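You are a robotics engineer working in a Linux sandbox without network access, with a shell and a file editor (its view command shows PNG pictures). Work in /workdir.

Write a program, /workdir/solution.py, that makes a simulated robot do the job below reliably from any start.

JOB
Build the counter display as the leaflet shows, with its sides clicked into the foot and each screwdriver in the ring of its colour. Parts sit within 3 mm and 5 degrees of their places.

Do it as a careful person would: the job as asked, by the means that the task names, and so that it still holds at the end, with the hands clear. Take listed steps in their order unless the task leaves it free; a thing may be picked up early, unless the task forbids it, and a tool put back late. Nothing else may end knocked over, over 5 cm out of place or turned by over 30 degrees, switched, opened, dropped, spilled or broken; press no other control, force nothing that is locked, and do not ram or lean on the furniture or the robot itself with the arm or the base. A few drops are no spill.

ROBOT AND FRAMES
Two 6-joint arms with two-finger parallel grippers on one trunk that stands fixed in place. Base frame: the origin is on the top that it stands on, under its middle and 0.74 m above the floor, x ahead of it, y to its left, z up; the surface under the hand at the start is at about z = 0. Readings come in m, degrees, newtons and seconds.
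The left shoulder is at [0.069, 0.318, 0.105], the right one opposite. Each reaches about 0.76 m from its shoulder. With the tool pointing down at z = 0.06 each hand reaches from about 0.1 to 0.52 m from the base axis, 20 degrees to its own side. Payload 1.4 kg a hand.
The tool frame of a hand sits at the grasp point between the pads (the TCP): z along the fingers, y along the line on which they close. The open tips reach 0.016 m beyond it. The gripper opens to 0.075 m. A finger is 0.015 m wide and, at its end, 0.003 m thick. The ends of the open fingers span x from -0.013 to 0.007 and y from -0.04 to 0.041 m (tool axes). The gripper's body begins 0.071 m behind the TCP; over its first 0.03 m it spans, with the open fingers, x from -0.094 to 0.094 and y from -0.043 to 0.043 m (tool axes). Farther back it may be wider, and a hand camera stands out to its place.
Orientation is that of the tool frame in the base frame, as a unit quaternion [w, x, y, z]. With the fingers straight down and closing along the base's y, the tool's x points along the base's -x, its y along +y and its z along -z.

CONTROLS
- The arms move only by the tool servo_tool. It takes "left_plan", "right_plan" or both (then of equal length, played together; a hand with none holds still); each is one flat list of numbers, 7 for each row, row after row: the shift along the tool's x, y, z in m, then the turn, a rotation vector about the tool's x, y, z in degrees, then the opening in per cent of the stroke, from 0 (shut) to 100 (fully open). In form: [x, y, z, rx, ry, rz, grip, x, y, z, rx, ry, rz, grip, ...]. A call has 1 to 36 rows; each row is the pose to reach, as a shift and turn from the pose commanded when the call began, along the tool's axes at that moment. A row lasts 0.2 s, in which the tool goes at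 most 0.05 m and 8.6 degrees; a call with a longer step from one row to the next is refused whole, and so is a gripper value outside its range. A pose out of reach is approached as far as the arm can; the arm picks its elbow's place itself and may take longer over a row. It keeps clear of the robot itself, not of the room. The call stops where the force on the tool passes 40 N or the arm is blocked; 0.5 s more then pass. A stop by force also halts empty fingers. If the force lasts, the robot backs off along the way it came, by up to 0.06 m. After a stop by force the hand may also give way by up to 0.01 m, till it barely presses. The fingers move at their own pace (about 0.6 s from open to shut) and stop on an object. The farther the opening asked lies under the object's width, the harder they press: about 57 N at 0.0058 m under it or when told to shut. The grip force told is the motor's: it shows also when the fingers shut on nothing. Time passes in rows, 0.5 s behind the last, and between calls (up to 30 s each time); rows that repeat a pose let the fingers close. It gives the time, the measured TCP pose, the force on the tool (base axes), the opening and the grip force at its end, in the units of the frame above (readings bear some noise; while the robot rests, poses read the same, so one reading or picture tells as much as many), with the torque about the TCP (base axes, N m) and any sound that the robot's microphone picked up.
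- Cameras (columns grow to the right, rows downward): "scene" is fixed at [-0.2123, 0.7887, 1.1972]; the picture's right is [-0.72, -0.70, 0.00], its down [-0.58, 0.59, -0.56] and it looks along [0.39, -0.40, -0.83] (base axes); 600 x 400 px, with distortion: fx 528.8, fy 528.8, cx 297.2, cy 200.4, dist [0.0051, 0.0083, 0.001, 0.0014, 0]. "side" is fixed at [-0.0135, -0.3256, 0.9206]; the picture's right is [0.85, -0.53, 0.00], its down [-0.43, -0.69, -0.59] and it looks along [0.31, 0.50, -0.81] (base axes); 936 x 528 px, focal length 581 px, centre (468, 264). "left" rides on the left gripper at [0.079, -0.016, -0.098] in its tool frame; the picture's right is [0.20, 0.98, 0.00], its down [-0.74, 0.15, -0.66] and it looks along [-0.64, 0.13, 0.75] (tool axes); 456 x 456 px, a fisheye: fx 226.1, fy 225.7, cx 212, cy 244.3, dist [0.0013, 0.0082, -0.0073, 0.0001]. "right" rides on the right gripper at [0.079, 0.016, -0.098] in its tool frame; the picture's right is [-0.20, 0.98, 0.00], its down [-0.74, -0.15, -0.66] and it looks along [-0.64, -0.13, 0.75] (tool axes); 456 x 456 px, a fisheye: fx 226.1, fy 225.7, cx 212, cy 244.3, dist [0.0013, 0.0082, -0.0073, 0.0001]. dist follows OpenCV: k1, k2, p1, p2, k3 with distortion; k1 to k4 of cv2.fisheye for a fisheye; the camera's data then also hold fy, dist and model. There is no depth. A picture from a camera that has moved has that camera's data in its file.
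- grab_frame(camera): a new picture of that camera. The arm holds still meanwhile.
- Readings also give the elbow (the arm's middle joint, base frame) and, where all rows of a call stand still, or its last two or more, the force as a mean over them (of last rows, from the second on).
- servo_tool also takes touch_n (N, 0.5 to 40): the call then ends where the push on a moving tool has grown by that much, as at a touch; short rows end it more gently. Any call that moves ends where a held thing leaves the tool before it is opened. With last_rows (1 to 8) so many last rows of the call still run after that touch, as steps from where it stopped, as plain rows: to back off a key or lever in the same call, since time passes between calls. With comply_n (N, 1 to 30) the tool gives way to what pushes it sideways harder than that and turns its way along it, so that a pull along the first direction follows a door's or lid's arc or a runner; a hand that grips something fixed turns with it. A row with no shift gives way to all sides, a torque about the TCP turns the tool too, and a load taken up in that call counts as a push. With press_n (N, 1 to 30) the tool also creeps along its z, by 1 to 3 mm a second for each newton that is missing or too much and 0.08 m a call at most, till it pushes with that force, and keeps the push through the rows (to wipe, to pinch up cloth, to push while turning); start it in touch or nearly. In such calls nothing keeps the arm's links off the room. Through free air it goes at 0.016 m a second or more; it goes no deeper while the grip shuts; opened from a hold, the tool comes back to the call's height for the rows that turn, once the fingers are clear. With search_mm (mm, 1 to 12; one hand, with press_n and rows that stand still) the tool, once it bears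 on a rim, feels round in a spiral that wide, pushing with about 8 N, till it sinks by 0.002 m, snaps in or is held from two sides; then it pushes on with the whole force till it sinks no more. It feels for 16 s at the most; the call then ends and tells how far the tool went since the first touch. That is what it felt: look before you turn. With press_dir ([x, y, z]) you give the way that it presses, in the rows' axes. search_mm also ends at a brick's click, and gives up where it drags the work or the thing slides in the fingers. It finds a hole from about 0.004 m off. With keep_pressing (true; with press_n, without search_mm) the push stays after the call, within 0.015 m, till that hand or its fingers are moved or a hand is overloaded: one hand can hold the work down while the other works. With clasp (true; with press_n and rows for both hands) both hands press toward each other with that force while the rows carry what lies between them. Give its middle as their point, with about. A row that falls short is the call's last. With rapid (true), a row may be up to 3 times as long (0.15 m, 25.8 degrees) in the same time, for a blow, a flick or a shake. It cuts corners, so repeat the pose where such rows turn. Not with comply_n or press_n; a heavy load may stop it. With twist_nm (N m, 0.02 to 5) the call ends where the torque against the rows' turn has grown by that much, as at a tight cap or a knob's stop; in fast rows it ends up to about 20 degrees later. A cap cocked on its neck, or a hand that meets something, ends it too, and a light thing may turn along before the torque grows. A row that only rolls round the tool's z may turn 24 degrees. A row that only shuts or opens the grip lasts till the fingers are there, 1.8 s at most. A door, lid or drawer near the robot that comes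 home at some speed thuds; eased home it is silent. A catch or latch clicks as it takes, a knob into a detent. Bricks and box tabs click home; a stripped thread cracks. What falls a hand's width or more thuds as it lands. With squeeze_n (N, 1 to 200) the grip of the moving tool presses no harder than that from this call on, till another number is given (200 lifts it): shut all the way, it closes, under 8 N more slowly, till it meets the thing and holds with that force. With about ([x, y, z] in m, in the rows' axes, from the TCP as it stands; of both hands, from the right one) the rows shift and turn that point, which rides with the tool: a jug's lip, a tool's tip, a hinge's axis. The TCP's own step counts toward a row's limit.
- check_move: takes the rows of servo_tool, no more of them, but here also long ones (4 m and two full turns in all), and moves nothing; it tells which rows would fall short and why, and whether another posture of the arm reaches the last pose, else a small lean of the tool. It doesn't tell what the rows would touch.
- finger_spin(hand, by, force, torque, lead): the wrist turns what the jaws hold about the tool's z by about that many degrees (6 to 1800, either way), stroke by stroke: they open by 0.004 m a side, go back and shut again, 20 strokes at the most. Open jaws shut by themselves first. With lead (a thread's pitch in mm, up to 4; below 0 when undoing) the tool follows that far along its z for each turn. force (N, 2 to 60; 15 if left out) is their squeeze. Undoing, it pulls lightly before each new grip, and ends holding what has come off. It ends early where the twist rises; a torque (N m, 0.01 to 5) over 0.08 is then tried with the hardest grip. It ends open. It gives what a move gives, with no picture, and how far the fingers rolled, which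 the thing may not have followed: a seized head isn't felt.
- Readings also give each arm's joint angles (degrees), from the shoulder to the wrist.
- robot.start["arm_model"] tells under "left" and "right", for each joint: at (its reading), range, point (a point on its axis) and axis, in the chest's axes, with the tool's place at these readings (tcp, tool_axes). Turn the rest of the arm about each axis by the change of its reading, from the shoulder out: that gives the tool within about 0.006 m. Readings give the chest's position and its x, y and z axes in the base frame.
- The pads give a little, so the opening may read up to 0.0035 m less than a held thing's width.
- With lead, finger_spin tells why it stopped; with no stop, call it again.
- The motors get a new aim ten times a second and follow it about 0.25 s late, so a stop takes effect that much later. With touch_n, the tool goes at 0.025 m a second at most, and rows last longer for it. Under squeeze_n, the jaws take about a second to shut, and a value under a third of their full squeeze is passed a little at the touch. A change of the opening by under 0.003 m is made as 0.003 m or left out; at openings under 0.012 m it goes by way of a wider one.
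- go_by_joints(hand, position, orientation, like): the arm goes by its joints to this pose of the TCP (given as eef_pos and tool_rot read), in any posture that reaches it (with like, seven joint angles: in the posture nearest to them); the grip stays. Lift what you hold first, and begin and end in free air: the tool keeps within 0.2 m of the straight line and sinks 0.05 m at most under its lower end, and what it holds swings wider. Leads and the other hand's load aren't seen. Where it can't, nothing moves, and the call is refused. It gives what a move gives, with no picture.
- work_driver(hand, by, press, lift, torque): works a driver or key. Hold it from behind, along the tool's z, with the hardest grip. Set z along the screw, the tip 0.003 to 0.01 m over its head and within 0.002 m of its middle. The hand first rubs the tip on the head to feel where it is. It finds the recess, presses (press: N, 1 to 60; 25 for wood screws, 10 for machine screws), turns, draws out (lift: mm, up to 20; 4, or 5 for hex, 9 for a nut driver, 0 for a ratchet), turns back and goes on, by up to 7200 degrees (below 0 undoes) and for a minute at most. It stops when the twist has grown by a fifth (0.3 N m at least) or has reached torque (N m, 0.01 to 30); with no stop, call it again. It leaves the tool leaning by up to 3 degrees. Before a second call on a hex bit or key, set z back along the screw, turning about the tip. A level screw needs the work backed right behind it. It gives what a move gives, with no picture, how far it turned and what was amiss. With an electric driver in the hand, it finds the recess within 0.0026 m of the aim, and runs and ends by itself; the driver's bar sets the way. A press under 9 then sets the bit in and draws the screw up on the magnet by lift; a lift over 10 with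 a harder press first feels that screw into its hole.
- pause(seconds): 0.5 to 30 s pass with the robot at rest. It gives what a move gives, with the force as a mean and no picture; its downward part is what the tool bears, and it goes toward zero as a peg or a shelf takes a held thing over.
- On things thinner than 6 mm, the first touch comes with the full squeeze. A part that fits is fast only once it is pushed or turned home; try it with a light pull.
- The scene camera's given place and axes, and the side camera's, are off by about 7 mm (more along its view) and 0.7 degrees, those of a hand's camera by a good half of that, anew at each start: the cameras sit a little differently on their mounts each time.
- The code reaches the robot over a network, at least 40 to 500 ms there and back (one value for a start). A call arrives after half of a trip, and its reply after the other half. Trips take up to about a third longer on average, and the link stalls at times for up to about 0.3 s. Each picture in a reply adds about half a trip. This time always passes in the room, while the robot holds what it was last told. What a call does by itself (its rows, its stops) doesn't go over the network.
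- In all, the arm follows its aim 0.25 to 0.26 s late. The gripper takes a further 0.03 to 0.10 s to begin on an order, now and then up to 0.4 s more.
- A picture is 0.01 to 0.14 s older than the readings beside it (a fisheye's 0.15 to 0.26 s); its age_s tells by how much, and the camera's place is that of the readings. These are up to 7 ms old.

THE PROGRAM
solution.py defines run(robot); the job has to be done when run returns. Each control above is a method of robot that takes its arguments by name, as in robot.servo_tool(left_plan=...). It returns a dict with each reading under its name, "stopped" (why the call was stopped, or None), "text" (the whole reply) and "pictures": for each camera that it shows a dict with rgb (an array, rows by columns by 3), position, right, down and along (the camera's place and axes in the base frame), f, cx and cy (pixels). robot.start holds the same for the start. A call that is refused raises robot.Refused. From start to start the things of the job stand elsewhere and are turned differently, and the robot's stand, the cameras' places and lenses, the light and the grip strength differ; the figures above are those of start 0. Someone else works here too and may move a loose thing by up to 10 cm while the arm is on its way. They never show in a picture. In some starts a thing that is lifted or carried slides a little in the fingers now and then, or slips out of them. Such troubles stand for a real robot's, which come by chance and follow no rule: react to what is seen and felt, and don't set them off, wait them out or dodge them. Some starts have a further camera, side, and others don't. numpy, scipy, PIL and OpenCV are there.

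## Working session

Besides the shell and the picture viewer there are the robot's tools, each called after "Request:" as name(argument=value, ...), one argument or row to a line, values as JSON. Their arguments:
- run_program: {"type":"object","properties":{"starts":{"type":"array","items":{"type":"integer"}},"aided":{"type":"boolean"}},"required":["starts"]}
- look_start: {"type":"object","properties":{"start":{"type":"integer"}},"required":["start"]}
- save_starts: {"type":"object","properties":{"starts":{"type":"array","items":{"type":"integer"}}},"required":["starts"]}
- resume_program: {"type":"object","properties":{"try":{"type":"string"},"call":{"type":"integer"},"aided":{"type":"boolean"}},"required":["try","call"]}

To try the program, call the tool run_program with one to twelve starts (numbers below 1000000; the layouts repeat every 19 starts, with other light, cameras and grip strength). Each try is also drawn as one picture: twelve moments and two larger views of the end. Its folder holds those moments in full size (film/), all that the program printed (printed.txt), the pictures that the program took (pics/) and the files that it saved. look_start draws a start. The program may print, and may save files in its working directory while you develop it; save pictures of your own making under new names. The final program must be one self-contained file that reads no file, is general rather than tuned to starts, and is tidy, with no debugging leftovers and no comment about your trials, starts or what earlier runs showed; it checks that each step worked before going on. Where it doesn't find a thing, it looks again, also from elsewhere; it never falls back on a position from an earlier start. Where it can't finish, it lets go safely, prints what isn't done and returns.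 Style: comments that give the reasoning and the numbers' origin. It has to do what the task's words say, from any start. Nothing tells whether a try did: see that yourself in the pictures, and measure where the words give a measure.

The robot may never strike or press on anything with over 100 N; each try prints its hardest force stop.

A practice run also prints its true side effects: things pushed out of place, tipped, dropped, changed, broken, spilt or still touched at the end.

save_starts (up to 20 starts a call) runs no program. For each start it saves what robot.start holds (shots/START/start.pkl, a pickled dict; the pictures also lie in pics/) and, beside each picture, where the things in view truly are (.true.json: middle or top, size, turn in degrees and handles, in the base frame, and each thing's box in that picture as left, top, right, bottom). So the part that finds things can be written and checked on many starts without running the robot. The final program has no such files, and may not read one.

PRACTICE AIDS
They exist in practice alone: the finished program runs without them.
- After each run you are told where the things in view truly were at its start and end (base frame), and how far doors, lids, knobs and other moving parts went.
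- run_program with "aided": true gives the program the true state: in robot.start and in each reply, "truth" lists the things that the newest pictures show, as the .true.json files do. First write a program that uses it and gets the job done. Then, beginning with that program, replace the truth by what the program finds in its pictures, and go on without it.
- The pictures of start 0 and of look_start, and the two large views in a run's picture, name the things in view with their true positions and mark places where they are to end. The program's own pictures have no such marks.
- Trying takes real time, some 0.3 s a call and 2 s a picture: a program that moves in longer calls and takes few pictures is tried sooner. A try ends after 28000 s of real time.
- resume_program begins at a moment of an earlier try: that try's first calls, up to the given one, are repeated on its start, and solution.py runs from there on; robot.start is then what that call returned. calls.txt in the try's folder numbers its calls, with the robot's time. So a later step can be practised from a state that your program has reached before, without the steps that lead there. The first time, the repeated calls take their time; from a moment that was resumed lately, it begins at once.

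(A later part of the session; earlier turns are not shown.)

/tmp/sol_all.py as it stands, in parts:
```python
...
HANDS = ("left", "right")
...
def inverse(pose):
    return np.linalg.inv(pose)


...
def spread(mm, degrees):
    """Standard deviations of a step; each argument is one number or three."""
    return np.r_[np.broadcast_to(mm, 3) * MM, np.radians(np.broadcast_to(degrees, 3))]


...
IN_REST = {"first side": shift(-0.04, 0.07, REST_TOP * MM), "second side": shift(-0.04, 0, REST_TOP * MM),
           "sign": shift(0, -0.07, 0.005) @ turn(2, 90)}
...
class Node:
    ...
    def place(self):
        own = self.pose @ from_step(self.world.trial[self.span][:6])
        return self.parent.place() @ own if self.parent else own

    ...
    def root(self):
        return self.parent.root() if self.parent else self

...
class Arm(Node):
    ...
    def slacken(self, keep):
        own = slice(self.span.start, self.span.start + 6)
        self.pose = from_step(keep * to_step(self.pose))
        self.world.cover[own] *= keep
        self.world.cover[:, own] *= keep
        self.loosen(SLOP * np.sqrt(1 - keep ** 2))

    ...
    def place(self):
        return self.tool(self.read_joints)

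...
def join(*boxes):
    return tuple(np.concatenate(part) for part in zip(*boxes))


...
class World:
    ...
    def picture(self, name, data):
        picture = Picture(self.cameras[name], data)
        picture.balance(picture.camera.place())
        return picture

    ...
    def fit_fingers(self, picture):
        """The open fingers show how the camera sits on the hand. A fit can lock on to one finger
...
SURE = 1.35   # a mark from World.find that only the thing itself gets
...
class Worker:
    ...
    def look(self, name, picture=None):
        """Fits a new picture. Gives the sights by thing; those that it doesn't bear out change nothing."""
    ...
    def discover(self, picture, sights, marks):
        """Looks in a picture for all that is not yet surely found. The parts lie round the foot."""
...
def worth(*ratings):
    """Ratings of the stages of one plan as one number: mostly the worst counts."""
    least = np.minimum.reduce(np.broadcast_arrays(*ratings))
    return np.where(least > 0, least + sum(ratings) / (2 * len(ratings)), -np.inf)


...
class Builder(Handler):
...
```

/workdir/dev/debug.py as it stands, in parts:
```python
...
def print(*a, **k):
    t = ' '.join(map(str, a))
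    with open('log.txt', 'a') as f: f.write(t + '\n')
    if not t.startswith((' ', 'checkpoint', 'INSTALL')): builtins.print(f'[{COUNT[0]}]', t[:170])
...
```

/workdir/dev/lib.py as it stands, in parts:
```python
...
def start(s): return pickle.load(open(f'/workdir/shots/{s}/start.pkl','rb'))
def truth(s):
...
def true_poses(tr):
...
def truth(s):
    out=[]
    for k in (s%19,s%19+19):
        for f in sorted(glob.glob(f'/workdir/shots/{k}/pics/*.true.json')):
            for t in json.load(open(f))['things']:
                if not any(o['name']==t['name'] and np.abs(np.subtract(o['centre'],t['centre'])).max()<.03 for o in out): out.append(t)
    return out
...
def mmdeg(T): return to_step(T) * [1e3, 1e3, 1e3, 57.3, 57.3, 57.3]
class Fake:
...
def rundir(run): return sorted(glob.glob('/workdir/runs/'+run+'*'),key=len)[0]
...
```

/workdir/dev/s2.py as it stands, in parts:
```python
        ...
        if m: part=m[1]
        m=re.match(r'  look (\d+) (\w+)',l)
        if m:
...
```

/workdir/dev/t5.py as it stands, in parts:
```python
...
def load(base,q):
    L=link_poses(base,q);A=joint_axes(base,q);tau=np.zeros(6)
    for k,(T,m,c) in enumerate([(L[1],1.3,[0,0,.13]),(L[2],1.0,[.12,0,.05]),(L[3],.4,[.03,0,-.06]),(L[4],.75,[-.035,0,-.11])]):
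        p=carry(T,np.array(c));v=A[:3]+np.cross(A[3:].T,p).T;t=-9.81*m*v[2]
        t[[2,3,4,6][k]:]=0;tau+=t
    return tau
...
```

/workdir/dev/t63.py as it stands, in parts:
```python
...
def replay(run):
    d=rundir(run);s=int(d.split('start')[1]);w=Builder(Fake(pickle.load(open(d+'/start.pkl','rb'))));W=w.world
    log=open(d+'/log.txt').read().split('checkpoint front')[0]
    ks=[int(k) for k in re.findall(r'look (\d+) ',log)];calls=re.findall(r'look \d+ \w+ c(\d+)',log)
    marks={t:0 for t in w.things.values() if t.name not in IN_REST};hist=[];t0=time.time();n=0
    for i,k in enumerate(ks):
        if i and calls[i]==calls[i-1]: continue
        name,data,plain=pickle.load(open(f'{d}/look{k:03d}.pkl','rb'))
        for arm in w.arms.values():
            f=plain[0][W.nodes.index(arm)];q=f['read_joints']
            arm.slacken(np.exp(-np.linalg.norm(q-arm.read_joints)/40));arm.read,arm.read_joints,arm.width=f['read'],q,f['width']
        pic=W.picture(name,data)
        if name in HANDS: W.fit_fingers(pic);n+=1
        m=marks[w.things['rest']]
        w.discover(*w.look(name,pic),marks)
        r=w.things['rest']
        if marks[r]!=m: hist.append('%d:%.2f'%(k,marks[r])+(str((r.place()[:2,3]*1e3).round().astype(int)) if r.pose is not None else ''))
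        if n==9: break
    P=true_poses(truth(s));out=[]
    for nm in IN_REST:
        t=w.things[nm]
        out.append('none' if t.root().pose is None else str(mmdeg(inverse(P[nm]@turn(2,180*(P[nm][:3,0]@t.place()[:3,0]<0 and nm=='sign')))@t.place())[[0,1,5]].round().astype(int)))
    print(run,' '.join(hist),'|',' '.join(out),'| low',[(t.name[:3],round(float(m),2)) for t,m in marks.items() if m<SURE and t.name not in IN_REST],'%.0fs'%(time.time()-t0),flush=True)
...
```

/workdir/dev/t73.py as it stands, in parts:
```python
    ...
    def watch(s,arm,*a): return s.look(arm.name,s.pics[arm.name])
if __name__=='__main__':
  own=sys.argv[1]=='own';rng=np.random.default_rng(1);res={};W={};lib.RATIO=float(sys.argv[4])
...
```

```bash
cd /workdir; head -90 runs/056_start113/log.txt | cut -c1-200; cat dev/lib.py | head -80; cat dev/tl.py
```

```text
  look 1 scene c5 t16 [ 0. -0.  0. -0. -0.  0.] 
  look 2 side c6 t16 [ 0. -0.  0.  0.  0. -0.] 
     found foot 1.05 [344. -38.   0.]
     found rest 1.38 [ 364. -318.   -0.]
     found leaflet 0.85 [456. -56.   0.]
  look 3 left c8 t24 [19.2  0.4 -3.7 -1.5 -6.5  0.9] foot:0.10/39 leaflet:0.89/31
     found leaflet 1.05 [475. -94.  -0.]
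     found yellow 1.5 [334. 139.  12.]
     found blue 1.76 [408. 278.  13.]
     found red 1.71 [354. 203.  12.]
  look 4 left c10 t30 [-1.7 -0.9 -4.6 -1.3  0.1 -0.2] foot:0.09/76 leaflet:0.30/37 yellow:1.00/65 blue:0.96/51 red:0.99/62
     found foot 1.13 [278. -36.  -0.]
     found three 1.47 [408. -43.  -0.]
  look 5 left c13 t40 [-17.4 -11.8 -19.6   2.8   2.1  -0.2] rest:0.37/26 sign:0.03/27 first:0.25/17 second:0.15/30 foot:0.99/127 leaflet:0.88/39 three:0.92/112 yellow:0.94/48 blue:0.71/11 red:0.96/49
     found foot 1.65 [276. -40.  -0.]
     found leaflet 1.58 [454. -77.   0.]
     found two 1.31 [ 73. -32.   0.]
     found green 1.71 [ 95. 164.  13.]
  look 6 left c15 t49 [ 3.4  0.8  1.7  1.  -0.3 -0.8] leaflet:0.41/38 sign:0.04/11 first:0.02/54 second:0.00/29 foot:1.00/60 rest:0.62/13 three:0.90/98 yellow:1.00/40 blue:1.00/57 red:1.00/48
  look 7 left c17 t56 [ 0.  0.  0.  0. -0. -0.] 
  look 8 left c19 t60 [ 0.  0.  0. -0. -0. -0.] 
  look 9 right c22 t68 [ -1.    3.3 -14.8  -4.7   3.6  -0.4] foot:0.16/158 rest:0.06/65 leaflet:0.19/53 first:0.23/85 three:0.02/133 second:0.39/82 yellow:0.45/36 blue:0.42/29 sign:0.55/74 red:0.55/31
     found leaflet 1.33 [577.   2.  -1.]
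  look 10 right c24 t76 [-2.4  3.3  1.9  0.4 -0.1 -0.6] foot:0.06/96 rest:0.22/85 leaflet:0.37/56 first:0.45/125 second:0.45/123 three:0.00/165 yellow:0.30/19 blue:0.09/9 red:0.11/13 sign:0.56/73
     found foot 1.15 [346. -30.   0.]
     found three 1.57 [481.   1.   0.]
  look 11 right c27 t87 [ 0. -0.  0. -0.  0.  0.] foot:0.23/67 leaflet:0.18/12 three:0.27/28 two:0.04/109 yellow:0.16/50 blue:0.10/37 red:0.18/45 green:0.42/20
     found two 1.44 [148. -36.   0.]
  look 12 left c31 t104 [ 0.  0.  0.  0.  0. -0.] 
     found yellow 1.02 [317. 446.  12.]
  look 13 left c33 t112 [-0.5 -0.2  0.3 -0.1 -0.  -0.3] yellow:0.02/67 blue:0.81/40
  look 14 left c36 t121 [-0.1 -0.1 -1.6 -0.   0.1 -0.2] foot:0.16/117 leaflet:0.19/40 sign:0.00/11 first:0.02/67 second:0.00/36 three:0.02/98 two:0.00/37 yellow:0.18/62 rest:0.49/26 blue:0.92/36 red:0
     found foot 1.5 [277. -35.  -0.]
     found leaflet 1.23 [454. -72.   0.]
     found three 1.57 [408. -38.  -0.]
     found yellow 1.74 [330. 143.  12.]
     found blue 1.72 [399. 286.  12.]
     found red 1.7 [349. 209.  12.]
  look 15 left c38 t131 [ 1.4 -0.7  0.1 -0.6 -0.1 -0.5] rest:0.35/30 sign:0.28/27 first:0.08/68 second:0.05/50 two:0.02/119 foot:1.00/149 leaflet:0.84/68 three:0.92/156 yellow:0.96/81
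     found rest 1.42 [ 244. -316.    0.]
     found leaflet 1.45 [455. -71.   1.]
     found two 1.68 [ 74. -28.   0.]
  look 16 left c40 t140 [ 0.1 -2.9 -0.5 -0.5 -0.1  0. ] foot:1.00/114 rest:0.97/42 leaflet:0.98/17 sign:0.72/24 first:0.86/52 second:0.76/81 three:0.91/66 two:0.91/164 yellow:0.86/37 blue:0.86/30 red:
  look 17 right c44 t154 [ 0. -0. -0.  0. -0. -0.] foot:0.14/38 rest:0.11/40 leaflet:0.10/43 sign:0.10/63 first:0.03/105 second:0.31/106 three:0.34/94 yellow:0.26/19 blue:0.27/18 red:0.14/16
     found rest 1.14 [ 354. -334.   -0.]
     found leaflet 1.07 [498. -51.  -0.]
  look 18 right c46 t162 [-10.5  -6.1  -2.5   2.4  -0.5   1.7] foot:0.15/155 leaflet:0.30/37 three:0.04/125 two:0.00/82 yellow:0.39/42 blue:0.31/30 green:0.00/14 rest:0.85/64 sign:0.87/79 first:0.89/8
     found foot 1.3 [333. -39.  -0.]
     found rest 1.3 [ 359. -321.    0.]
     found leaflet 1.37 [520. -42.   1.]
     found three 1.34 [465. -12.  -0.]
     found two 1.62 [130. -77.  -0.]
  look 19 right c48 t172 [-2.6  6.2 -7.6  0.5 -0.   0.4] leaflet:0.41/17 yellow:0.28/51 blue:0.30/39 red:0.36/48 green:0.00/6 foot:0.88/161 rest:0.93/44 sign:0.72/12 first:0.76/111 second:0.67/58 thre
     found foot 1.79 [332. -38.  -0.]
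     found three 1.54 [464. -12.   0.]
     found yellow 1.71 [342. 148.  12.]
survey: not found: orange driver
  look 20 scene c55 t189 [ 3.9  0.7 -4.  -0.3 -0.4 -0.6] two:0.18/22 red:0.15/8 rest:0.85/19 leaflet:0.49/29 sign:0.83/38 first:0.79/43 second:0.83/47 three:0.98/7
     found rest 1.36 [ 360. -321.    0.]
     found leaflet 1.15 [520. -48.  -0.]
     found three 0.88 [483. -16.   0.]
  look 21 side c56 t189 [-2.8 -0.6  0.9  0.   0.   0.1] foot:0.21/49 rest:0.36/62 leaflet:0.26/35 first:0.28/47 blue:0.37/27 green:0.07/16 sign:0.47/49 second:0.50/38
     found foot 1.13 [368. -49.   0.]
     found leaflet 0.76 [487. -66.  -0.]
  look 22 left c58 t199 [-0.3  0.3  0.5  0.1  0.2 -0.1] foot:0.03/38 leaflet:0.37/26 three:0.00/78 yellow:0.29/35 blue:0.96/53 red:1.00/55
     found leaflet 1.07 [484. -85.   0.]
     found yellow 1.48 [333. 144.  12.]
     found blue 1.75 [404. 286.  13.]
     found red 1.73 [352. 209.  12.]
  look 23 left c60 t206 [-0.1  0.6 -0.1 -0.  -0.3 -0.1] foot:0.11/78 three:0.00/97 leaflet:0.89/27 yellow:1.00/63 blue:0.97/51 red:1.00/62
     found foot 1.13 [279. -33.  -0.]
     found leaflet 1.08 [471. -76.   0.]
     found three 1.46 [410. -38.   0.]
  look 24 left c63 t217 [ 0.  -1.2 -0.6  0.2 -0.   0.2] rest:0.29/26 sign:0.05/27 first:0.13/17 second:0.11/28 two:0.00/115 foot:0.98/129 leaflet:0.82/39 three:0.90/112 yellow:0.93/48 blue:0.64/8 red:
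     found foot 1.63 [278. -32.  -0.]
     found rest 1.44 [ 239. -313.    0.]
     found leaflet 1.57 [457. -72.   1.]
     found two 1.21 [ 74. -23.   0.]
     found green 1.65 [ 99. 172.  13.]
  look 25 left c65 t227 [ 1.7  1.2  0.5  0.3 -0.3 -0.1] leaflet:0.39/39 foot:1.00/58 rest:0.99/14 sign:1.00/7 three:0.90/97 yellow:1.00/40 blue:1.00/57 red:0.98/48
  look 26 left c67 t234 [ 0. -0. -0. -0. -0.  0.] 
  look 27 left c69 t238 [ 0. -0.  0.  0. -0. -0.] 
  look 28 right c72 t246 [ 0.3  0.5 -0.1  0.1 -0.   0.2] foot:0.14/165 rest:0.08/20 leaflet:0.04/54 sign:0.24/65 first:0.23/158 second:0.17/105 three:0.02/131 yellow:0.40/37 blue:0.30/32 red:0.54/32
     found foot 1.3 [341. -39.   0.]
     found rest 1.18 [ 366. -323.    0.]
     found leaflet 1.33 [528. -43.   1.]
     found three 1.42 [473. -12.   0.]
  look 29 right c74 t253 [ 3.1  0.4  0.2  0.5 -0.5 -0.2] yellow:0.29/18 blue:0.12/7 red:0.33/11 foot:0.83/152 rest:0.79/90 leaflet:0.56/61 sign:0.74/79 first:0.85/138 second:0.74/132 three:0.86/146
     found foot 1.6 [339. -40.  -0.]
     found rest 1.41 [ 365. -323.    0.]
import time,glob,pickle,json,sys,os
src=''.join(open(f).read()+'\n\n' for f in sorted(glob.glob('/workdir/src/*.py')))
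open('/tmp/sol_all.py','w').write(src)
exec(compile(src,'/tmp/sol_all.py','exec'))
np.set_printoptions(precision=2,suppress=True,linewidth=170)
def start(s): return pickle.load(open(f'/workdir/shots/{s}/start.pkl','rb'))
def truth(s):
    out=[]
    for k in (s,(s+19)%38):
        for f in sorted(glob.glob(f'/workdir/shots/{k}/pics/*.true.json')):
            if k!=s and False: continue
            for t in json.load(open(f))['things']:
                if not any(o['name']==t['name'] and np.abs(np.subtract(o['centre'],t['centre'])).max()<.02 for o in out): out.append(t)
        break
    return out
def true_poses(tr):
    P={};sides=[]
    for t in tr:
        n=t['name'];c=np.array(t['centre']);y=t['yaw']
        if n=='display foot': P['foot']=shift(c[0],c[1],0)@turn(2,y+90)
        elif n.endswith('rail'): P[n]=shift(c[0],c[1],c[2]-.007)@turn(2,y+90)
        elif n=='slotted panel rest': P['rest']=shift(c[0],c[1],0)@turn(2,y+90)
        elif n=='display sign': P['sign']=shift(c[0],c[1],c[2]-.055)@turn(2,y+90)
        elif n=='stepped display side': sides.append(shift(c[0],c[1],c[2]-.076)@turn(2,y+90))
        elif n.endswith('screwdriver') and n.split()[0]+' driver' in DRIVERS and t['size'][2] in (.096,.2):
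            st='stubby' in n
            # tip heading = yaw-90
            P[n.split()[0]+' driver']=shift(c[0],c[1],.0125)@turn(2,y-90)@turn(1,-90)@shift(z=-.008 if st else 0)
    sides.sort(key=lambda p:-p[1,3])
    for n,p in zip(('first side','second side'),sides): P[n]=p
    return P
def draw(picture,sights,scale=2,gamma=.8):
    im=(255*(picture.data['rgb']/255.)**gamma).astype('uint8')[...,::-1]
    im=cv2.resize(im,None,fx=scale,fy=scale,interpolation=cv2.INTER_CUBIC)
    eye=picture.camera.place()
    for s in sights:
        px,_=s.project(eye)
        ok=np.ones(len(px),bool)
        if hasattr(s,'found'): ok=(np.abs(((s.found-px)*s.normals).sum(1))<1.2)&(s.clear>.2)
        for p,o in zip(px,ok):
            q=((p+.5)*scale-.5).round().astype(int)
            if 0<=q[0]<im.shape[1] and 0<=q[1]<im.shape[0]: im[q[1],q[0]]=(0,255,0) if o else (0,0,255); 
            if scale>=2 and 0<=q[0]<im.shape[1]-1 and 0<=q[1]<im.shape[0]-1: im[q[1]:q[1]+2,q[0]:q[0]+2]=im[q[1],q[0]]
    return im
def tile(ims,cols,out):
    h=max(i.shape[0] for i in ims);w=max(i.shape[1] for i in ims)
    o=[np.pad(i,((0,h-i.shape[0]),(0,w-i.shape[1]),(0,0))) for i in ims]
    while len(o)%cols:o.append(o[0]*0)
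    cv2.imwrite(out,np.vstack([np.hstack(o[i:i+cols]) for i in range(0,len(o),cols)]))
def truth(s):
    out=[]
    for k in (s%19,s%19+19):
        for f in sorted(glob.glob(f'/workdir/shots/{k}/pics/*.true.json')):
            for t in json.load(open(f))['things']:
                if not any(o['name']==t['name'] and np.abs(np.subtract(o['centre'],t['centre'])).max()<.03 for o in out): out.append(t)
    return out
def revive(world, plain):
    world.restore(([{k: (world.nodes[v[1]] if isinstance(v, tuple) and v[0] == 'node' else v) for k, v in d.items()} for d in plain[0]], plain[1].astype(float)))
def mmdeg(T): return to_step(T) * [1e3, 1e3, 1e3, 57.3, 57.3, 57.3]
class Fake:
    def __init__(s,st): s.start=st
def rundir(run): return sorted(glob.glob('/workdir/runs/'+run+'*'),key=len)[0]
def load_look(run,k,w=None):
    d=rundir(run);s0=int(d.split('start')[1].split('_')[0])%38
    w=w or Builder(Fake(pickle.load(open(d+'/start.pkl','rb')) if os.path.exists(d+'/start.pkl') else start(s0)))
    name,data,plain=pickle.load(open(f'{d}/look{k:03d}.pkl','rb'));revive(w.world,plain)
    pic=Picture(w.world.cameras[name],data);pic.balance(pic.camera.place())
    return w,name,pic
def _follow(self, read):
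    self.read = read; self.read_joints = solve_joints(self.base, read)[0]; self.aim = read
Arm.follow = _follow
def load_ck(run,name):
    d=rundir(run);w=Builder(Fake(pickle.load(open(d+'/start.pkl','rb'))))
    plain,w.grips,w.world.breadth=pickle.load(open(f'{d}/{name}.ck','rb'));revive(w.world,plain)
    return w
import sys,cv2,numpy as np,glob
d=sorted(glob.glob('/workdir/runs/'+sys.argv[1]+'*'),key=len)[0];sc=float(sys.argv[2]);cols=int(sys.argv[3]);ims=[]
for k in sys.argv[4:]:
    im=cv2.imread(f'{d}/look{int(k):03d}.jpg')
    if im.shape[0]==im.shape[1]: im=im[::-1,::-1]
    im=cv2.resize(im,None,fx=sc,fy=sc,interpolation=cv2.INTER_AREA if sc<1 else cv2.INTER_CUBIC);cv2.putText(im,k,(5,25),0,.8,(255,255,255),2);ims.append(im)
h=max(i.shape[0] for i in ims);w=max(i.shape[1] for i in ims)
o=[np.pad(i,((0,h-i.shape[0]),(0,w-i.shape[1]),(0,0))) for i in ims]
while len(o)%cols:o.append(o[0]*0)
cv2.imwrite('/workdir/v/a.png',np.vstack([np.hstack(o[i:i+cols]) for i in range(0,len(o),cols)]))
```

```bash
cd /workdir; grep -n "leaflet" -r src | cut -c1-200; sed -n '/^def leaflet_shape/,/^def /p' src/b_shapes.py; ls runs | wc -l; du -sh runs; df -h /workdir | tail -1
```

```text
src/b_shapes.py:102:# Ring colours and their y, as in the leaflet's view from above.
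src/b_shapes.py:104:DRIVERS = {"yellow driver": YELLOW, "blue driver": BLUE, "red driver": RED,   # in the leaflet's order
src/b_shapes.py:212:def leaflet_shape():
src/e_robot.py:189:        missing = [thing.name for thing in marks if thing.pose is None and thing.name != "leaflet"]
src/c_vision.py:424:        shapes = {"foot": foot_shape(), "rest": rest_shape(), "leaflet": leaflet_shape(), "sign": sign_shape()}
src/d_planner.py:16:    under 65 mm high and its leaflets stand in line with ours."""
src/g_handling.py:27:        moved = [root for root in dict.fromkeys(roots) if root.shape and root.name != "leaflet"
src/h_job.py:61:    """The leaflet's steps 2 to 7, in its order."""
def leaflet_shape():
    """The origin lies at the middle of the lower edge, z up the sheet, x into it."""
    shape = Shape()
    shape.outline([(0, 210, 1), (0, -210, 1), (0, -210, 297), (0, 210, 297)], (-1, 0, 0), PAPER, PRINT, 8)
    shape.stances = [(turn(1, LEAFLET_LEAN), spread(1, (0.2, 1, 0)))]
    shape.proof = 0.45   # it hardly stands out from the wall
    shape.box((0, -210, 0), (3, 210, 297))
    shape.probe(0, [-195, -10, 20, 195], [8, 40, 80], PAPER)
    shape.probe(0, np.linspace(-190, 190, 7), -14, PAPER, -1)
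    shape.probe(0, [-224, 224], [10, 40], PAPER, -1)
    shape.probe(0, np.linspace(-155, -45, 5), 76, PURPLE)
    shape.probe(0, [-150, -50], 30, WOOD)
    shape.probe(0, np.linspace(-155, -45, 5), [7, 105], PURPLE, -1)
    return shape


def finger_shape(width):
167
27G	runs
/dev/vda        252G   28G   54G  35% /
```

```bash
cd /workdir; python3 dev/tl.py 056_start113 0.6 3 2 3 5 && sed -n 1,60p src/d_planner.py
```

```text
# ---------------------------------------------------------------------------------------------
# Keeping clear of the room
# ---------------------------------------------------------------------------------------------

FAR = 0.03            # clearances beyond this don't matter
TRAVEL_GAP = 0.02     # the arm trails its aim and cuts corners by a centimetre or so
JOINT_REACH = np.array([0.35, 0.4, 0.35, 0.25, 0.17, 0.1]) * np.pi / 180   # m that the hand sweeps per degree
# Turret, upper arm and forearm as boxes (middle, half size). The robot keeps the hand's flanks farther
# from them than their size needs; check_move refuses about where these two spheres would touch.
OWN_LINKS = np.array([[(5, 0, -35), (45, 42, 70)], [(0, 0, 130), (35, 40, 150)], [(90, 0, 50), (110, 30, 40)]]) * MM
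FLANKS = np.array([(-20, -87, -60, 18), (-20, 87, -60, 18)]) * MM


def fixtures(world):
    """Boxes round the trunk, and over the neighbouring work, which is not looked at: its parts are
    under 65 mm high and its leaflets stand in line with ours."""
    room = Shape()
    room.box((-400, -55, 0), (50, 55, 900))
    room.box((700, -1500, 0), (900, 1500, 900))
    for y in (-300, 300):
        room.box((24, y - 100, 0), (96, y + 100, 8))
        room.box((25, y - 35, 0), (95, y + 35, 140))
    for near, far, height in ((world.breadth[0] / MM - 45, -1500, 65), (world.breadth[1] / MM + 130, 1500, 40)):
        room.box((130, near, 0), (700, far, height))
        room.box((540, near, 0), (700, far, 280))
    return gather([(np.eye(4), room.boxes, 0)])


class Space:
    """The free room for one arm with the given opening. `load` is a thing and its pose in the hand.
    The other arm counts as it stands or at `other_joints`, and `berth` wider."""

    def __init__(self, world, arm, width, load=None, ignore=(), others=True, other_joints=None, berth=0.0):
        self.world, self.arm = world, arm
        self.spheres = arm_spheres(width)
        camera = arm.camera.pose @ shift(z=-0.012)
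        self.spheres[-1] = np.vstack([self.spheres[-1], [*camera[:3, 3], 0.022]])
        if load:
            skin = carry(load[1], load[0].shape.skin())   # it may have turned in the pads by 3 degrees
            self.spheres[-1] = np.vstack([self.spheres[-1], np.c_[skin, 0.05 * np.linalg.norm(skin, axis=1)]])
        boxes = [fixtures(world), *(gather([(t.place(), t.shape.boxes, 0)]) for t in world.known()
                                    if not t.rides(arm) and t not in ignore)]
        for other in world.arms.values():
            if other is not arm:   # the robot keeps a hand about 65 mm from the other arm's base axis
                boxes.append((other.base[None], np.array([[0.068, 0.068, 0.105]])))
            if other is not arm and others:
                joints = other.read_joints if other_joints is None else other_joints
                lens = other.tool(joints) @ other.camera.pose @ shift(z=-0.012)
                poses, half = join(other.boxes(joints), (lens[None], np.full((1, 3), 0.025)))
                boxes.append((poses, half + berth))
        self.poses, self.half = join(*boxes)
        self.local = inverse(self.poses)
        self.bounds = (np.abs(self.poses[:, :3, :3]) @ self.half[..., None])[..., 0] + FAR

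    def clearance(self, joints, low=False):
        """The least distance to anything for each posture of a stack. A low hand may skim the table."""
        links = self.arm.links(joints)
        points = np.concatenate([carry(pose, spheres[:, :3]) for pose, spheres in zip(links[1:], self.spheres)], 1)
        radii = np.concatenate(self.spheres)[:, 3]
        out = np.minimum((points[..., 2] - radii).min(1) * (20 if low else 1), FAR)
```

View /workdir/v/a.png

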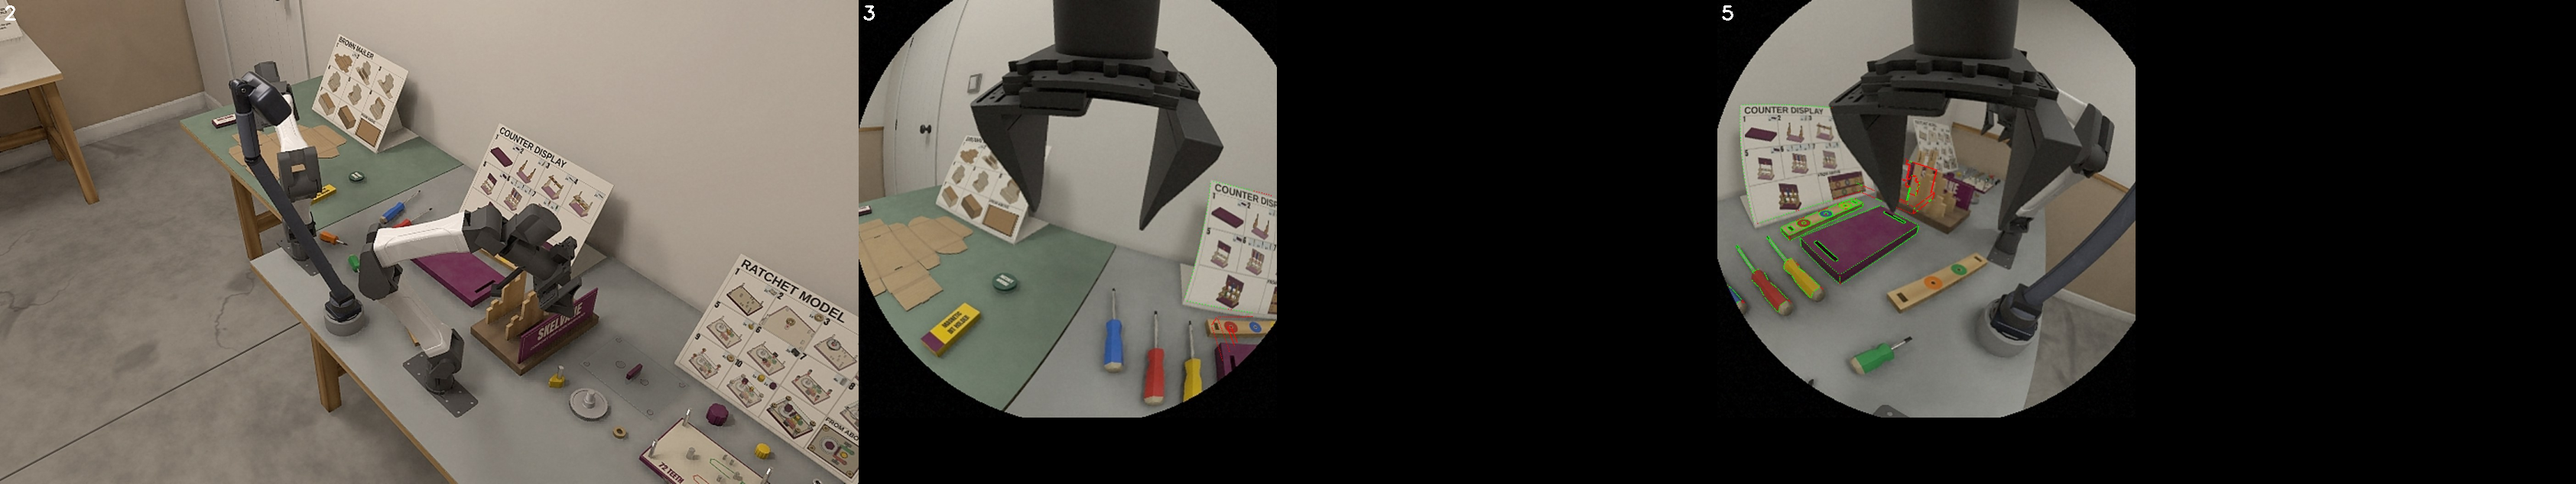

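```bash
cd /workdir; cat > dev/t100.py <<'E'
"""offline replay of the survey: errors against truth, losses of sure finds, arm errors"""
from lib import *
import re
SIG=np.r_[np.radians([1,1,1,3,3,3]),np.radians([1e3,.1,.2,.6,.6,.6]),spread(5,.5)]
def replay(run,verbose=False):
    d=rundir(run);s=int(d.split('start')[1]);w=Builder(Fake(pickle.load(open(d+'/start.pkl','rb'))));W=w.world
    log=open(d+'/log.txt').read().split('checkpoint front')[0]
    ks=[int(k) for k in re.findall(r'look (\d+) ',log)];calls=re.findall(r'look \d+ \w+ c(\d+)',log)
    marks={t:0 for t in w.things.values() if t.name not in IN_REST};t0=time.time();n=0;lost=[]
    for i,k in enumerate(ks):
        if i and calls[i]==calls[i-1]: continue
        name,data,plain=pickle.load(open(f'{d}/look{k:03d}.pkl','rb'))
        for arm in w.arms.values():
            f=plain[0][W.nodes.index(arm)];q=f['read_joints']
            arm.slacken(np.exp(-np.linalg.norm(q-arm.read_joints)/40));arm.read,arm.read_joints,arm.width=f['read'],q,f['width']
        pic=W.picture(name,data)
        if name in HANDS: W.fit_fingers(pic);n+=1
        b=pic.camera.place();pic,S=w.look(name,pic)
        if verbose: print(k,name,mmdeg(inverse(b)@pic.camera.place()).round(1),' '.join(f'{t.name[:4]}:{x.support:.2f}/{x.worth.sum():.0f}' for t,x in S.items()))
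        lost+=[f'{k}{t.name[:3]}' for t in marks if marks[t]>SURE and t in S and S[t].support<.3 and S[t].worth.sum()>20]
        m=dict(marks);w.discover(pic,S,marks)
        if verbose: print('     ',[(t.name[:4],round(float(marks[t]),2),(t.place()[:2,3]*1e3).round().tolist()) for t in marks if marks[t]!=m[t] and t.pose is not None])
        if n==9: break
    P=true_poses(truth(s));out=[]
    for nm,p in P.items():
        t=w.things[nm]
        if t.root().pose is None: out.append(nm[:3]+':none');continue
        e=(t.place()-p)[:2,3]*1e3
        if np.hypot(*e)>12: out.append(f'{nm[:3]}:{e.round().astype(int)}')
    e=(w.things['foot'].place()-P['foot'])[:2,3]*1e3 if w.things['foot'].pose is not None else np.zeros(2)
    z=[np.abs(a.errors/SIG)[np.r_[0:6,12:18]] for a in w.arms.values()]
    lf=w.things['leaflet']
    print(run,s%19,'foot',e.round().astype(int),'leaf',None if lf.pose is None else (lf.place()[:2,3]*1e3).round().astype(int),'z',[round(float(np.linalg.norm(x)),1) for x in z],'lost',lost,'|',' '.join(out),'| low',[(t.name[:3],round(float(m),2)) for t,m in marks.items() if m<SURE],'%.0fs'%(time.time()-t0),flush=True)
if __name__=='__main__':
    for r in sys.argv[1:]:
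        if r!='-v': replay(r,'-v' in sys.argv)
E
cd dev; OMP_NUM_THREADS=1 python3 t100.py -v 056_start113 | cut -c1-220; ls ../runs | tail -100 | tr '\n' ' '
```

```text
1 scene [ 0. -0.  0. -0. -0.  0.] 
      []
2 side [ 0. -0.  0.  0.  0. -0.] 
      [('foot', 1.05, [353.0, -33.0]), ('rest', 1.38, [363.0, -316.0]), ('leaf', 0.85, [456.0, -56.0])]
3 left [19.2  0.4 -3.7 -1.5 -6.5  0.9] foot:0.10/39 leaf:0.89/31
      [('foot', 0.0, [366.0, -65.0]), ('leaf', 1.05, [474.0, -94.0]), ('yell', 1.5, [333.0, 138.0]), ('blue', 1.76, [409.0, 278.0]), ('red ', 1.71, [354.0, 203.0])]
4 left [-1.7 -0.9 -4.6 -1.3  0.1 -0.2] foot:0.09/76 leaf:0.30/37 yell:1.00/65 blue:0.96/51 red :0.99/62
      [('foot', 1.13, [278.0, -37.0]), ('leaf', 0.0, [478.0, -90.0]), ('thre', 1.47, [408.0, -43.0])]
5 left [-17.4 -11.8 -19.6   2.8   2.1  -0.2] rest:0.37/26 sign:0.03/27 firs:0.25/17 seco:0.15/30 foot:0.99/127 leaf:0.88/39 thre:0.92/112 yell:0.94/48 blue:0.71/11 red :0.96/49
      [('foot', 1.65, [276.0, -39.0]), ('leaf', 1.58, [454.0, -77.0]), ('two-', 1.31, [72.0, -32.0]), ('gree', 1.71, [95.0, 164.0])]
6 left [ 3.4  0.8  1.7  1.  -0.3 -0.8] leaf:0.41/38 sign:0.04/11 firs:0.02/54 seco:0.00/29 foot:1.00/60 rest:0.62/13 thre:0.90/98 yell:1.00/40 blue:1.00/57 red :1.00/48
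      []
7 left [ 0.  0.  0.  0. -0. -0.] 
      []
8 left [ 0.  0.  0. -0. -0. -0.] 
      []
9 right [ -1.    3.3 -14.8  -4.7   3.6  -0.4] foot:0.16/158 rest:0.06/65 leaf:0.19/53 firs:0.23/85 thre:0.02/133 seco:0.39/82 yell:0.45/36 blue:0.42/29 sign:0.55/74 red :0.55/31
      [('foot', 0.0, [282.0, -39.0]), ('rest', 0.0, [387.0, -338.0]), ('leaf', 1.33, [577.0, 2.0]), ('thre', 0.0, [414.0, -43.0])]
10 right [-2.4  3.3  1.9  0.4 -0.1 -0.6] foot:0.06/96 rest:0.22/85 leaf:0.37/56 firs:0.45/125 seco:0.45/123 thre:0.00/165 yell:0.30/19 blue:0.09/9 red :0.11/13 sign:0.56/73
      [('foot', 1.15, [345.0, -30.0]), ('thre', 1.57, [481.0, 1.0])]
11 right [0. 0. 0. 0. 0. 0.] foot:0.23/67 leaf:0.18/12 thre:0.27/28 two-:0.04/109 yell:0.16/50 blue:0.10/37 red :0.18/45 gree:0.42/20
      [('foot', 0.0, [343.0, -30.0]), ('thre', 0.0, [479.0, 1.0]), ('two-', 1.44, [148.0, -36.0]), ('yell', 0.0, [330.0, 143.0]), ('blue', 0.0, [399.0, 286.0]), ('red ', 0.0, [349.0, 208.0])]
056_start113 18 foot [-2  6] leaf [568   5] z [11.6, 5.6] lost ['9foo', '9res', '9lea', '9thr', '11thr', '11yel', '11blu', '11red'] | sig:[ 24 -14] gre:[-39  31] ora:none two:[ 4 26] red:[-25  -6] blu:[-12 -11] yel:[-36 
032_start20 032_start22 032_start25 032_start26 032_start28 032_start29 032_start42 032_start43 032_start50 033_start50 034_start50 035_start50 036_start24 036_start50 037_start50 038_start51 038_start52 038_start53 038_start54 038_start55 038_start56 038_start57 038_start58 038_start59 038_start60 038_start61 038_start62 039_start56 040_start53 041_start63 041_start64 041_start65 041_start66 041_start67 041_start68 041_start69 041_start70 041_start71 041_start72 041_start73 041_start74 042_start23 043_start75 043_start76 043_start77 043_start78 043_start79 043_start80 043_start81 043_start82 043_start83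 043_start84 043_start85 043_start86 044_start82 045_start94 046_start87 046_start88 046_start89 046_start90 046_start91 046_start92 046_start93 046_start95 046_start96 046_start97 046_start98 046_start99 047_start88 047_start90 048_start90 049_start88 050_start90 051_start100 051_start101 051_start102 051_start103 051_start104 051_start105 051_start106 051_start107 051_start108 051_start109 051_start110 051_start111 053_start103 054_start103 055_start112 056_start113 056_start114 056_start115 056_start116 056_start117 056_start118 056_start119 056_start120 056_start121 056_start122 056_start123 056_start124 
```

```bash
cd /workdir/dev; cat > rep.sh <<'E'
#!/bin/bash
# usage: rep.sh out  -> replays the surveys of the recent runs
cd /workdir/dev
ls ../runs | grep -E "^(038|041|043|045|046|051|055|056|05[7-9]|06[0-9])_start[0-9]+$" > /tmp/runs.txt
export OMP_NUM_THREADS=1 OPENBLAS_NUM_THREADS=1
python3 t100.py $(awk 'NR%2==0' /tmp/runs.txt) > /tmp/$1.a 2>&1 &
sleep 2
python3 t100.py $(awk 'NR%2==1' /tmp/runs.txt) > /tmp/$1.b 2>&1
wait; sort /tmp/$1.a /tmp/$1.b > /tmp/$1.txt
E
chmod +x rep.sh; time ./rep.sh base; cut -c1-210 /tmp/base.txt
```

```text
038_start51 13 foot [-3  0] leaf [502 292] z [2.0, 2.2] lost [] |  | low [] 10s
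038_start52 14 foot [ 5 -1] leaf [515 136] z [5.8, 3.2] lost ['3lea'] |  | low [('lea', 1.31)] 13s
038_start53 15 foot [ 1 -2] leaf [520 308] z [2.1, 3.7] lost [] |  | low [] 17s
038_start54 16 foot [-2 -1] leaf [527 362] z [2.0, 4.5] lost [] |  | low [] 14s
038_start55 17 foot [ 0 -1] leaf [514 159] z [1.2, 1.4] lost [] |  | low [] 12s
038_start56 18 foot [ 2 -3] leaf [528 -51] z [2.6, 2.5] lost [] |  | low [] 18s
038_start57 0 foot [ 0 -2] leaf [528 163] z [1.9, 1.7] lost [] |  | low [] 9s
038_start58 1 foot [4 3] leaf [522 378] z [2.0, 1.6] lost [] |  | low [] 14s
038_start59 2 foot [ 1 -3] leaf [513 357] z [3.0, 1.8] lost [] |  | low [] 10s
038_start60 3 foot [-2  1] leaf [509 247] z [2.3, 5.3] lost [] |  | low [] 8s
038_start61 4 foot [3 4] leaf [515 383] z [3.3, 3.0] lost [] |  | low [] 8s
038_start62 5 foot [ 2 -2] leaf [530 161] z [2.8, 1.3] lost [] |  | low [] 13s
041_start63 6 foot [-1  2] leaf [527 366] z [1.9, 2.6] lost [] |  | low [('ora', 1.32)] 13s
041_start64 7 foot [-8 -1] leaf [509 -29] z [2.8, 2.8] lost [] |  | low [] 17s
041_start65 8 foot [1 2] leaf [517 331] z [5.0, 3.4] lost [] |  | low [] 11s
041_start66 9 foot [1 1] leaf [523 -52] z [2.1, 2.4] lost ['3lea', '3thr'] |  | low [] 13s
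041_start67 10 foot [0 2] leaf [461 191] z [3.1, 1.9] lost ['6lea'] |  | low [] 19s
041_start68 11 foot [-2 -2] leaf [528 -38] z [2.5, 5.1] lost [] |  | low [] 14s
041_start69 12 foot [2 3] leaf [523 213] z [6.2, 1.8] lost ['6lea'] |  | low [] 13s
041_start70 13 foot [1 1] leaf [506 294] z [2.7, 2.5] lost [] |  | low [] 11s
041_start71 14 foot [1 1] leaf [508 136] z [6.2, 2.9] lost [] |  | low [] 11s
041_start72 15 foot [-2 -2] leaf [505 309] z [2.0, 3.9] lost [] |  | low [] 10s
041_start73 16 foot [2 3] leaf [531 366] z [2.0, 3.4] lost [] |  | low [] 13s
041_start74 17 foot [-3 -4] leaf [511 158] z [1.8, 2.0] lost [] |  | low [('res', 1.3), ('ora', 1.35)] 18s
043_start75 18 foot [2 2] leaf [529 -41] z [2.5, 2.2] lost [] |  | low [] 11s
043_start76 0 foot [2 0] leaf [530 165] z [2.0, 1.6] lost [] |  | low [] 10s
043_start77 1 foot [-3  3] leaf [513 381] z [1.4, 1.7] lost [] |  | low [] 11s
043_start78 2 foot [ 6 -4] leaf [523 360] z [3.5, 2.0] lost [] |  | low [] 25s
043_start79 3 foot [-5 -2] leaf [505 244] z [2.6, 5.9] lost [] |  | low [] 13s
043_start80 4 foot [3 3] leaf [517 382] z [3.4, 3.4] lost [] |  | low [] 13s
043_start81 5 foot [-1 -1] leaf [529 165] z [2.6, 1.5] lost [] |  | low [] 17s
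043_start82 6 foot [3 2] leaf [532 366] z [2.4, 2.6] lost [] | ora:none | low [('ora', 0.0)] 12s
043_start83 7 foot [-4  0] leaf [511 -26] z [2.6, 2.1] lost [] |  | low [] 11s
043_start84 8 foot [-1  2] leaf [515 331] z [4.7, 3.8] lost [] |  | low [] 12s
043_start85 9 foot [-4 -6] leaf [518 -63] z [4.0, 3.7] lost ['5res', '5two'] | sig:[-10  -7] ora:none | low [('ora', 0.0)] 15s
043_start86 10 foot [-1  1] leaf [461 192] z [3.1, 1.5] lost [] |  | low [] 8s
045_start94 18 foot [ 0 -2] leaf [527 -47] z [2.4, 2.1] lost [] |  | low [] 12s
046_start87 11 foot [ 3 -2] leaf [534 -39] z [2.8, 4.2] lost [] |  | low [] 13s
046_start88 12 foot [-2  3] leaf [518 216] z [5.5, 1.6] lost ['8ora'] |  | low [('ora', 0.0)] 15s
046_start89 13 foot [0 5] leaf [505 298] z [2.5, 2.8] lost [] |  | low [] 11s
046_start90 14 foot [-1  1] leaf [508 139] z [6.6, 2.6] lost [] |  | low [] 12s
046_start91 15 foot [-6  3] leaf [501 314] z [2.2, 3.0] lost [] |  | low [] 8s
046_start92 16 foot [2 0] leaf [529 364] z [2.1, 3.4] lost [] | blu:[ 8 23] | low [('blu', 1.12)] 14s
046_start93 17 foot [-2 -1] leaf [513 160] z [1.1, 1.4] lost [] |  | low [] 10s
046_start95 0 foot [4 2] leaf [532 165] z [1.4, 1.7] lost [] |  | low [] 12s
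046_start96 1 foot [-5  0] leaf [511 377] z [1.2, 1.4] lost [] |  | low [] 10s
046_start97 2 foot [2 0] leaf [527 360] z [3.0, 2.3] lost [] |  | low [] 14s
046_start98 3 foot [4 0] leaf [515 245] z [2.6, 4.7] lost [] |  | low [] 13s
046_start99 4 foot [2 2] leaf [516 383] z [2.9, 3.2] lost [] |  | low [] 14s
051_start100 5 foot [0 0] leaf [528 166] z [2.4, 1.7] lost [] |  | low [] 10s
051_start101 6 foot [-1 -2] leaf [525 362] z [1.8, 3.4] lost [] |  | low [] 15s
051_start102 7 foot [ 2 -2] leaf [519 -30] z [2.8, 1.7] lost ['6lea'] |  | low [] 19s
051_start103 8 foot [-2  3] leaf [513 333] z [4.4, 4.0] lost [] |  | low [] 11s
051_start104 9 foot [1 2] leaf [527 -55] z [3.1, 2.6] lost [] |  | low [] 18s
051_start105 10 foot [0 3] leaf [460 192] z [3.2, 1.8] lost ['6lea'] |  | low [] 14s
051_start106 11 foot [ 3 -3] leaf [533 -39] z [2.8, 4.0] lost ['6lea'] | fir:[  3 -12] | low [] 15s
051_start107 12 foot [1 0] leaf [522 213] z [6.2, 1.3] lost ['8ora'] | ora:[ 6 12] | low [('ora', 1.18)] 12s
051_start108 13 foot [-3  2] leaf [502 295] z [1.9, 2.3] lost [] |  | low [] 10s
051_start109 14 foot [ 5 -1] leaf [529 133] z [5.7, 2.5] lost ['3lea'] |  | low [('lea', 1.32)] 16s
051_start110 15 foot [1 3] leaf [507 313] z [2.2, 3.9] lost [] |  | low [] 9s
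051_start111 16 foot [3 0] leaf [532 364] z [2.3, 3.2] lost [] | blu:[10 28] | low [('blu', 1.05)] 10s
055_start112 17 foot [ 0 -1] leaf [514 160] z [1.2, 1.7] lost [] |  | low [('ora', 1.19)] 9s
056_start113 18 foot [-2  6] leaf [568   5] z [11.6, 5.6] lost ['9foo', '9res', '9lea', '9thr', '11thr', '11yel', '11blu', '11red'] | sig:[ 24 -14] gre:[-39  31] ora:none two:[ 4 26] red:[-25  -6] blu:[-12 -11]
056_start114 0 foot [ 2 -2] leaf [529 163] z [1.8, 1.6] lost [] |  | low [] 9s
056_start115 1 foot [3 0] leaf [519 377] z [1.5, 1.7] lost [] |  | low [] 10s
056_start116 2 foot [-3  2] leaf [511 363] z [2.4, 2.5] lost [] |  | low [] 12s
056_start117 3 foot [-4  0] leaf [505 246] z [2.5, 5.5] lost [] |  | low [] 11s
056_start118 4 foot [ 7 -2] leaf [522 378] z [4.0, 3.5] lost [] |  | low [] 19s
056_start119 5 foot [ 1 -2] leaf [530 163] z [2.8, 1.6] lost [] |  | low [] 7s
056_start120 6 foot [3 4] leaf [532 371] z [2.5, 2.7] lost [] |  | low [] 10s
056_start121 7 foot [ 3 -4] leaf [521 -17] z [3.6, 2.1] lost ['10lea'] |  | low [('lea', 1.17)] 8s
056_start122 8 foot [0 2] leaf [515 331] z [4.8, 3.7] lost [] |  | low [] 7s
056_start123 9 foot [-1 -2] leaf [521 -56] z [2.3, 2.7] lost ['3lea', '3thr'] |  | low [] 10s
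056_start124 10 foot [2 1] leaf [464 189] z [3.6, 1.7] lost ['3lea'] |  | low [] 10s
real	7m58.027s
user	15m17.836s
sys	0m16.810s
```

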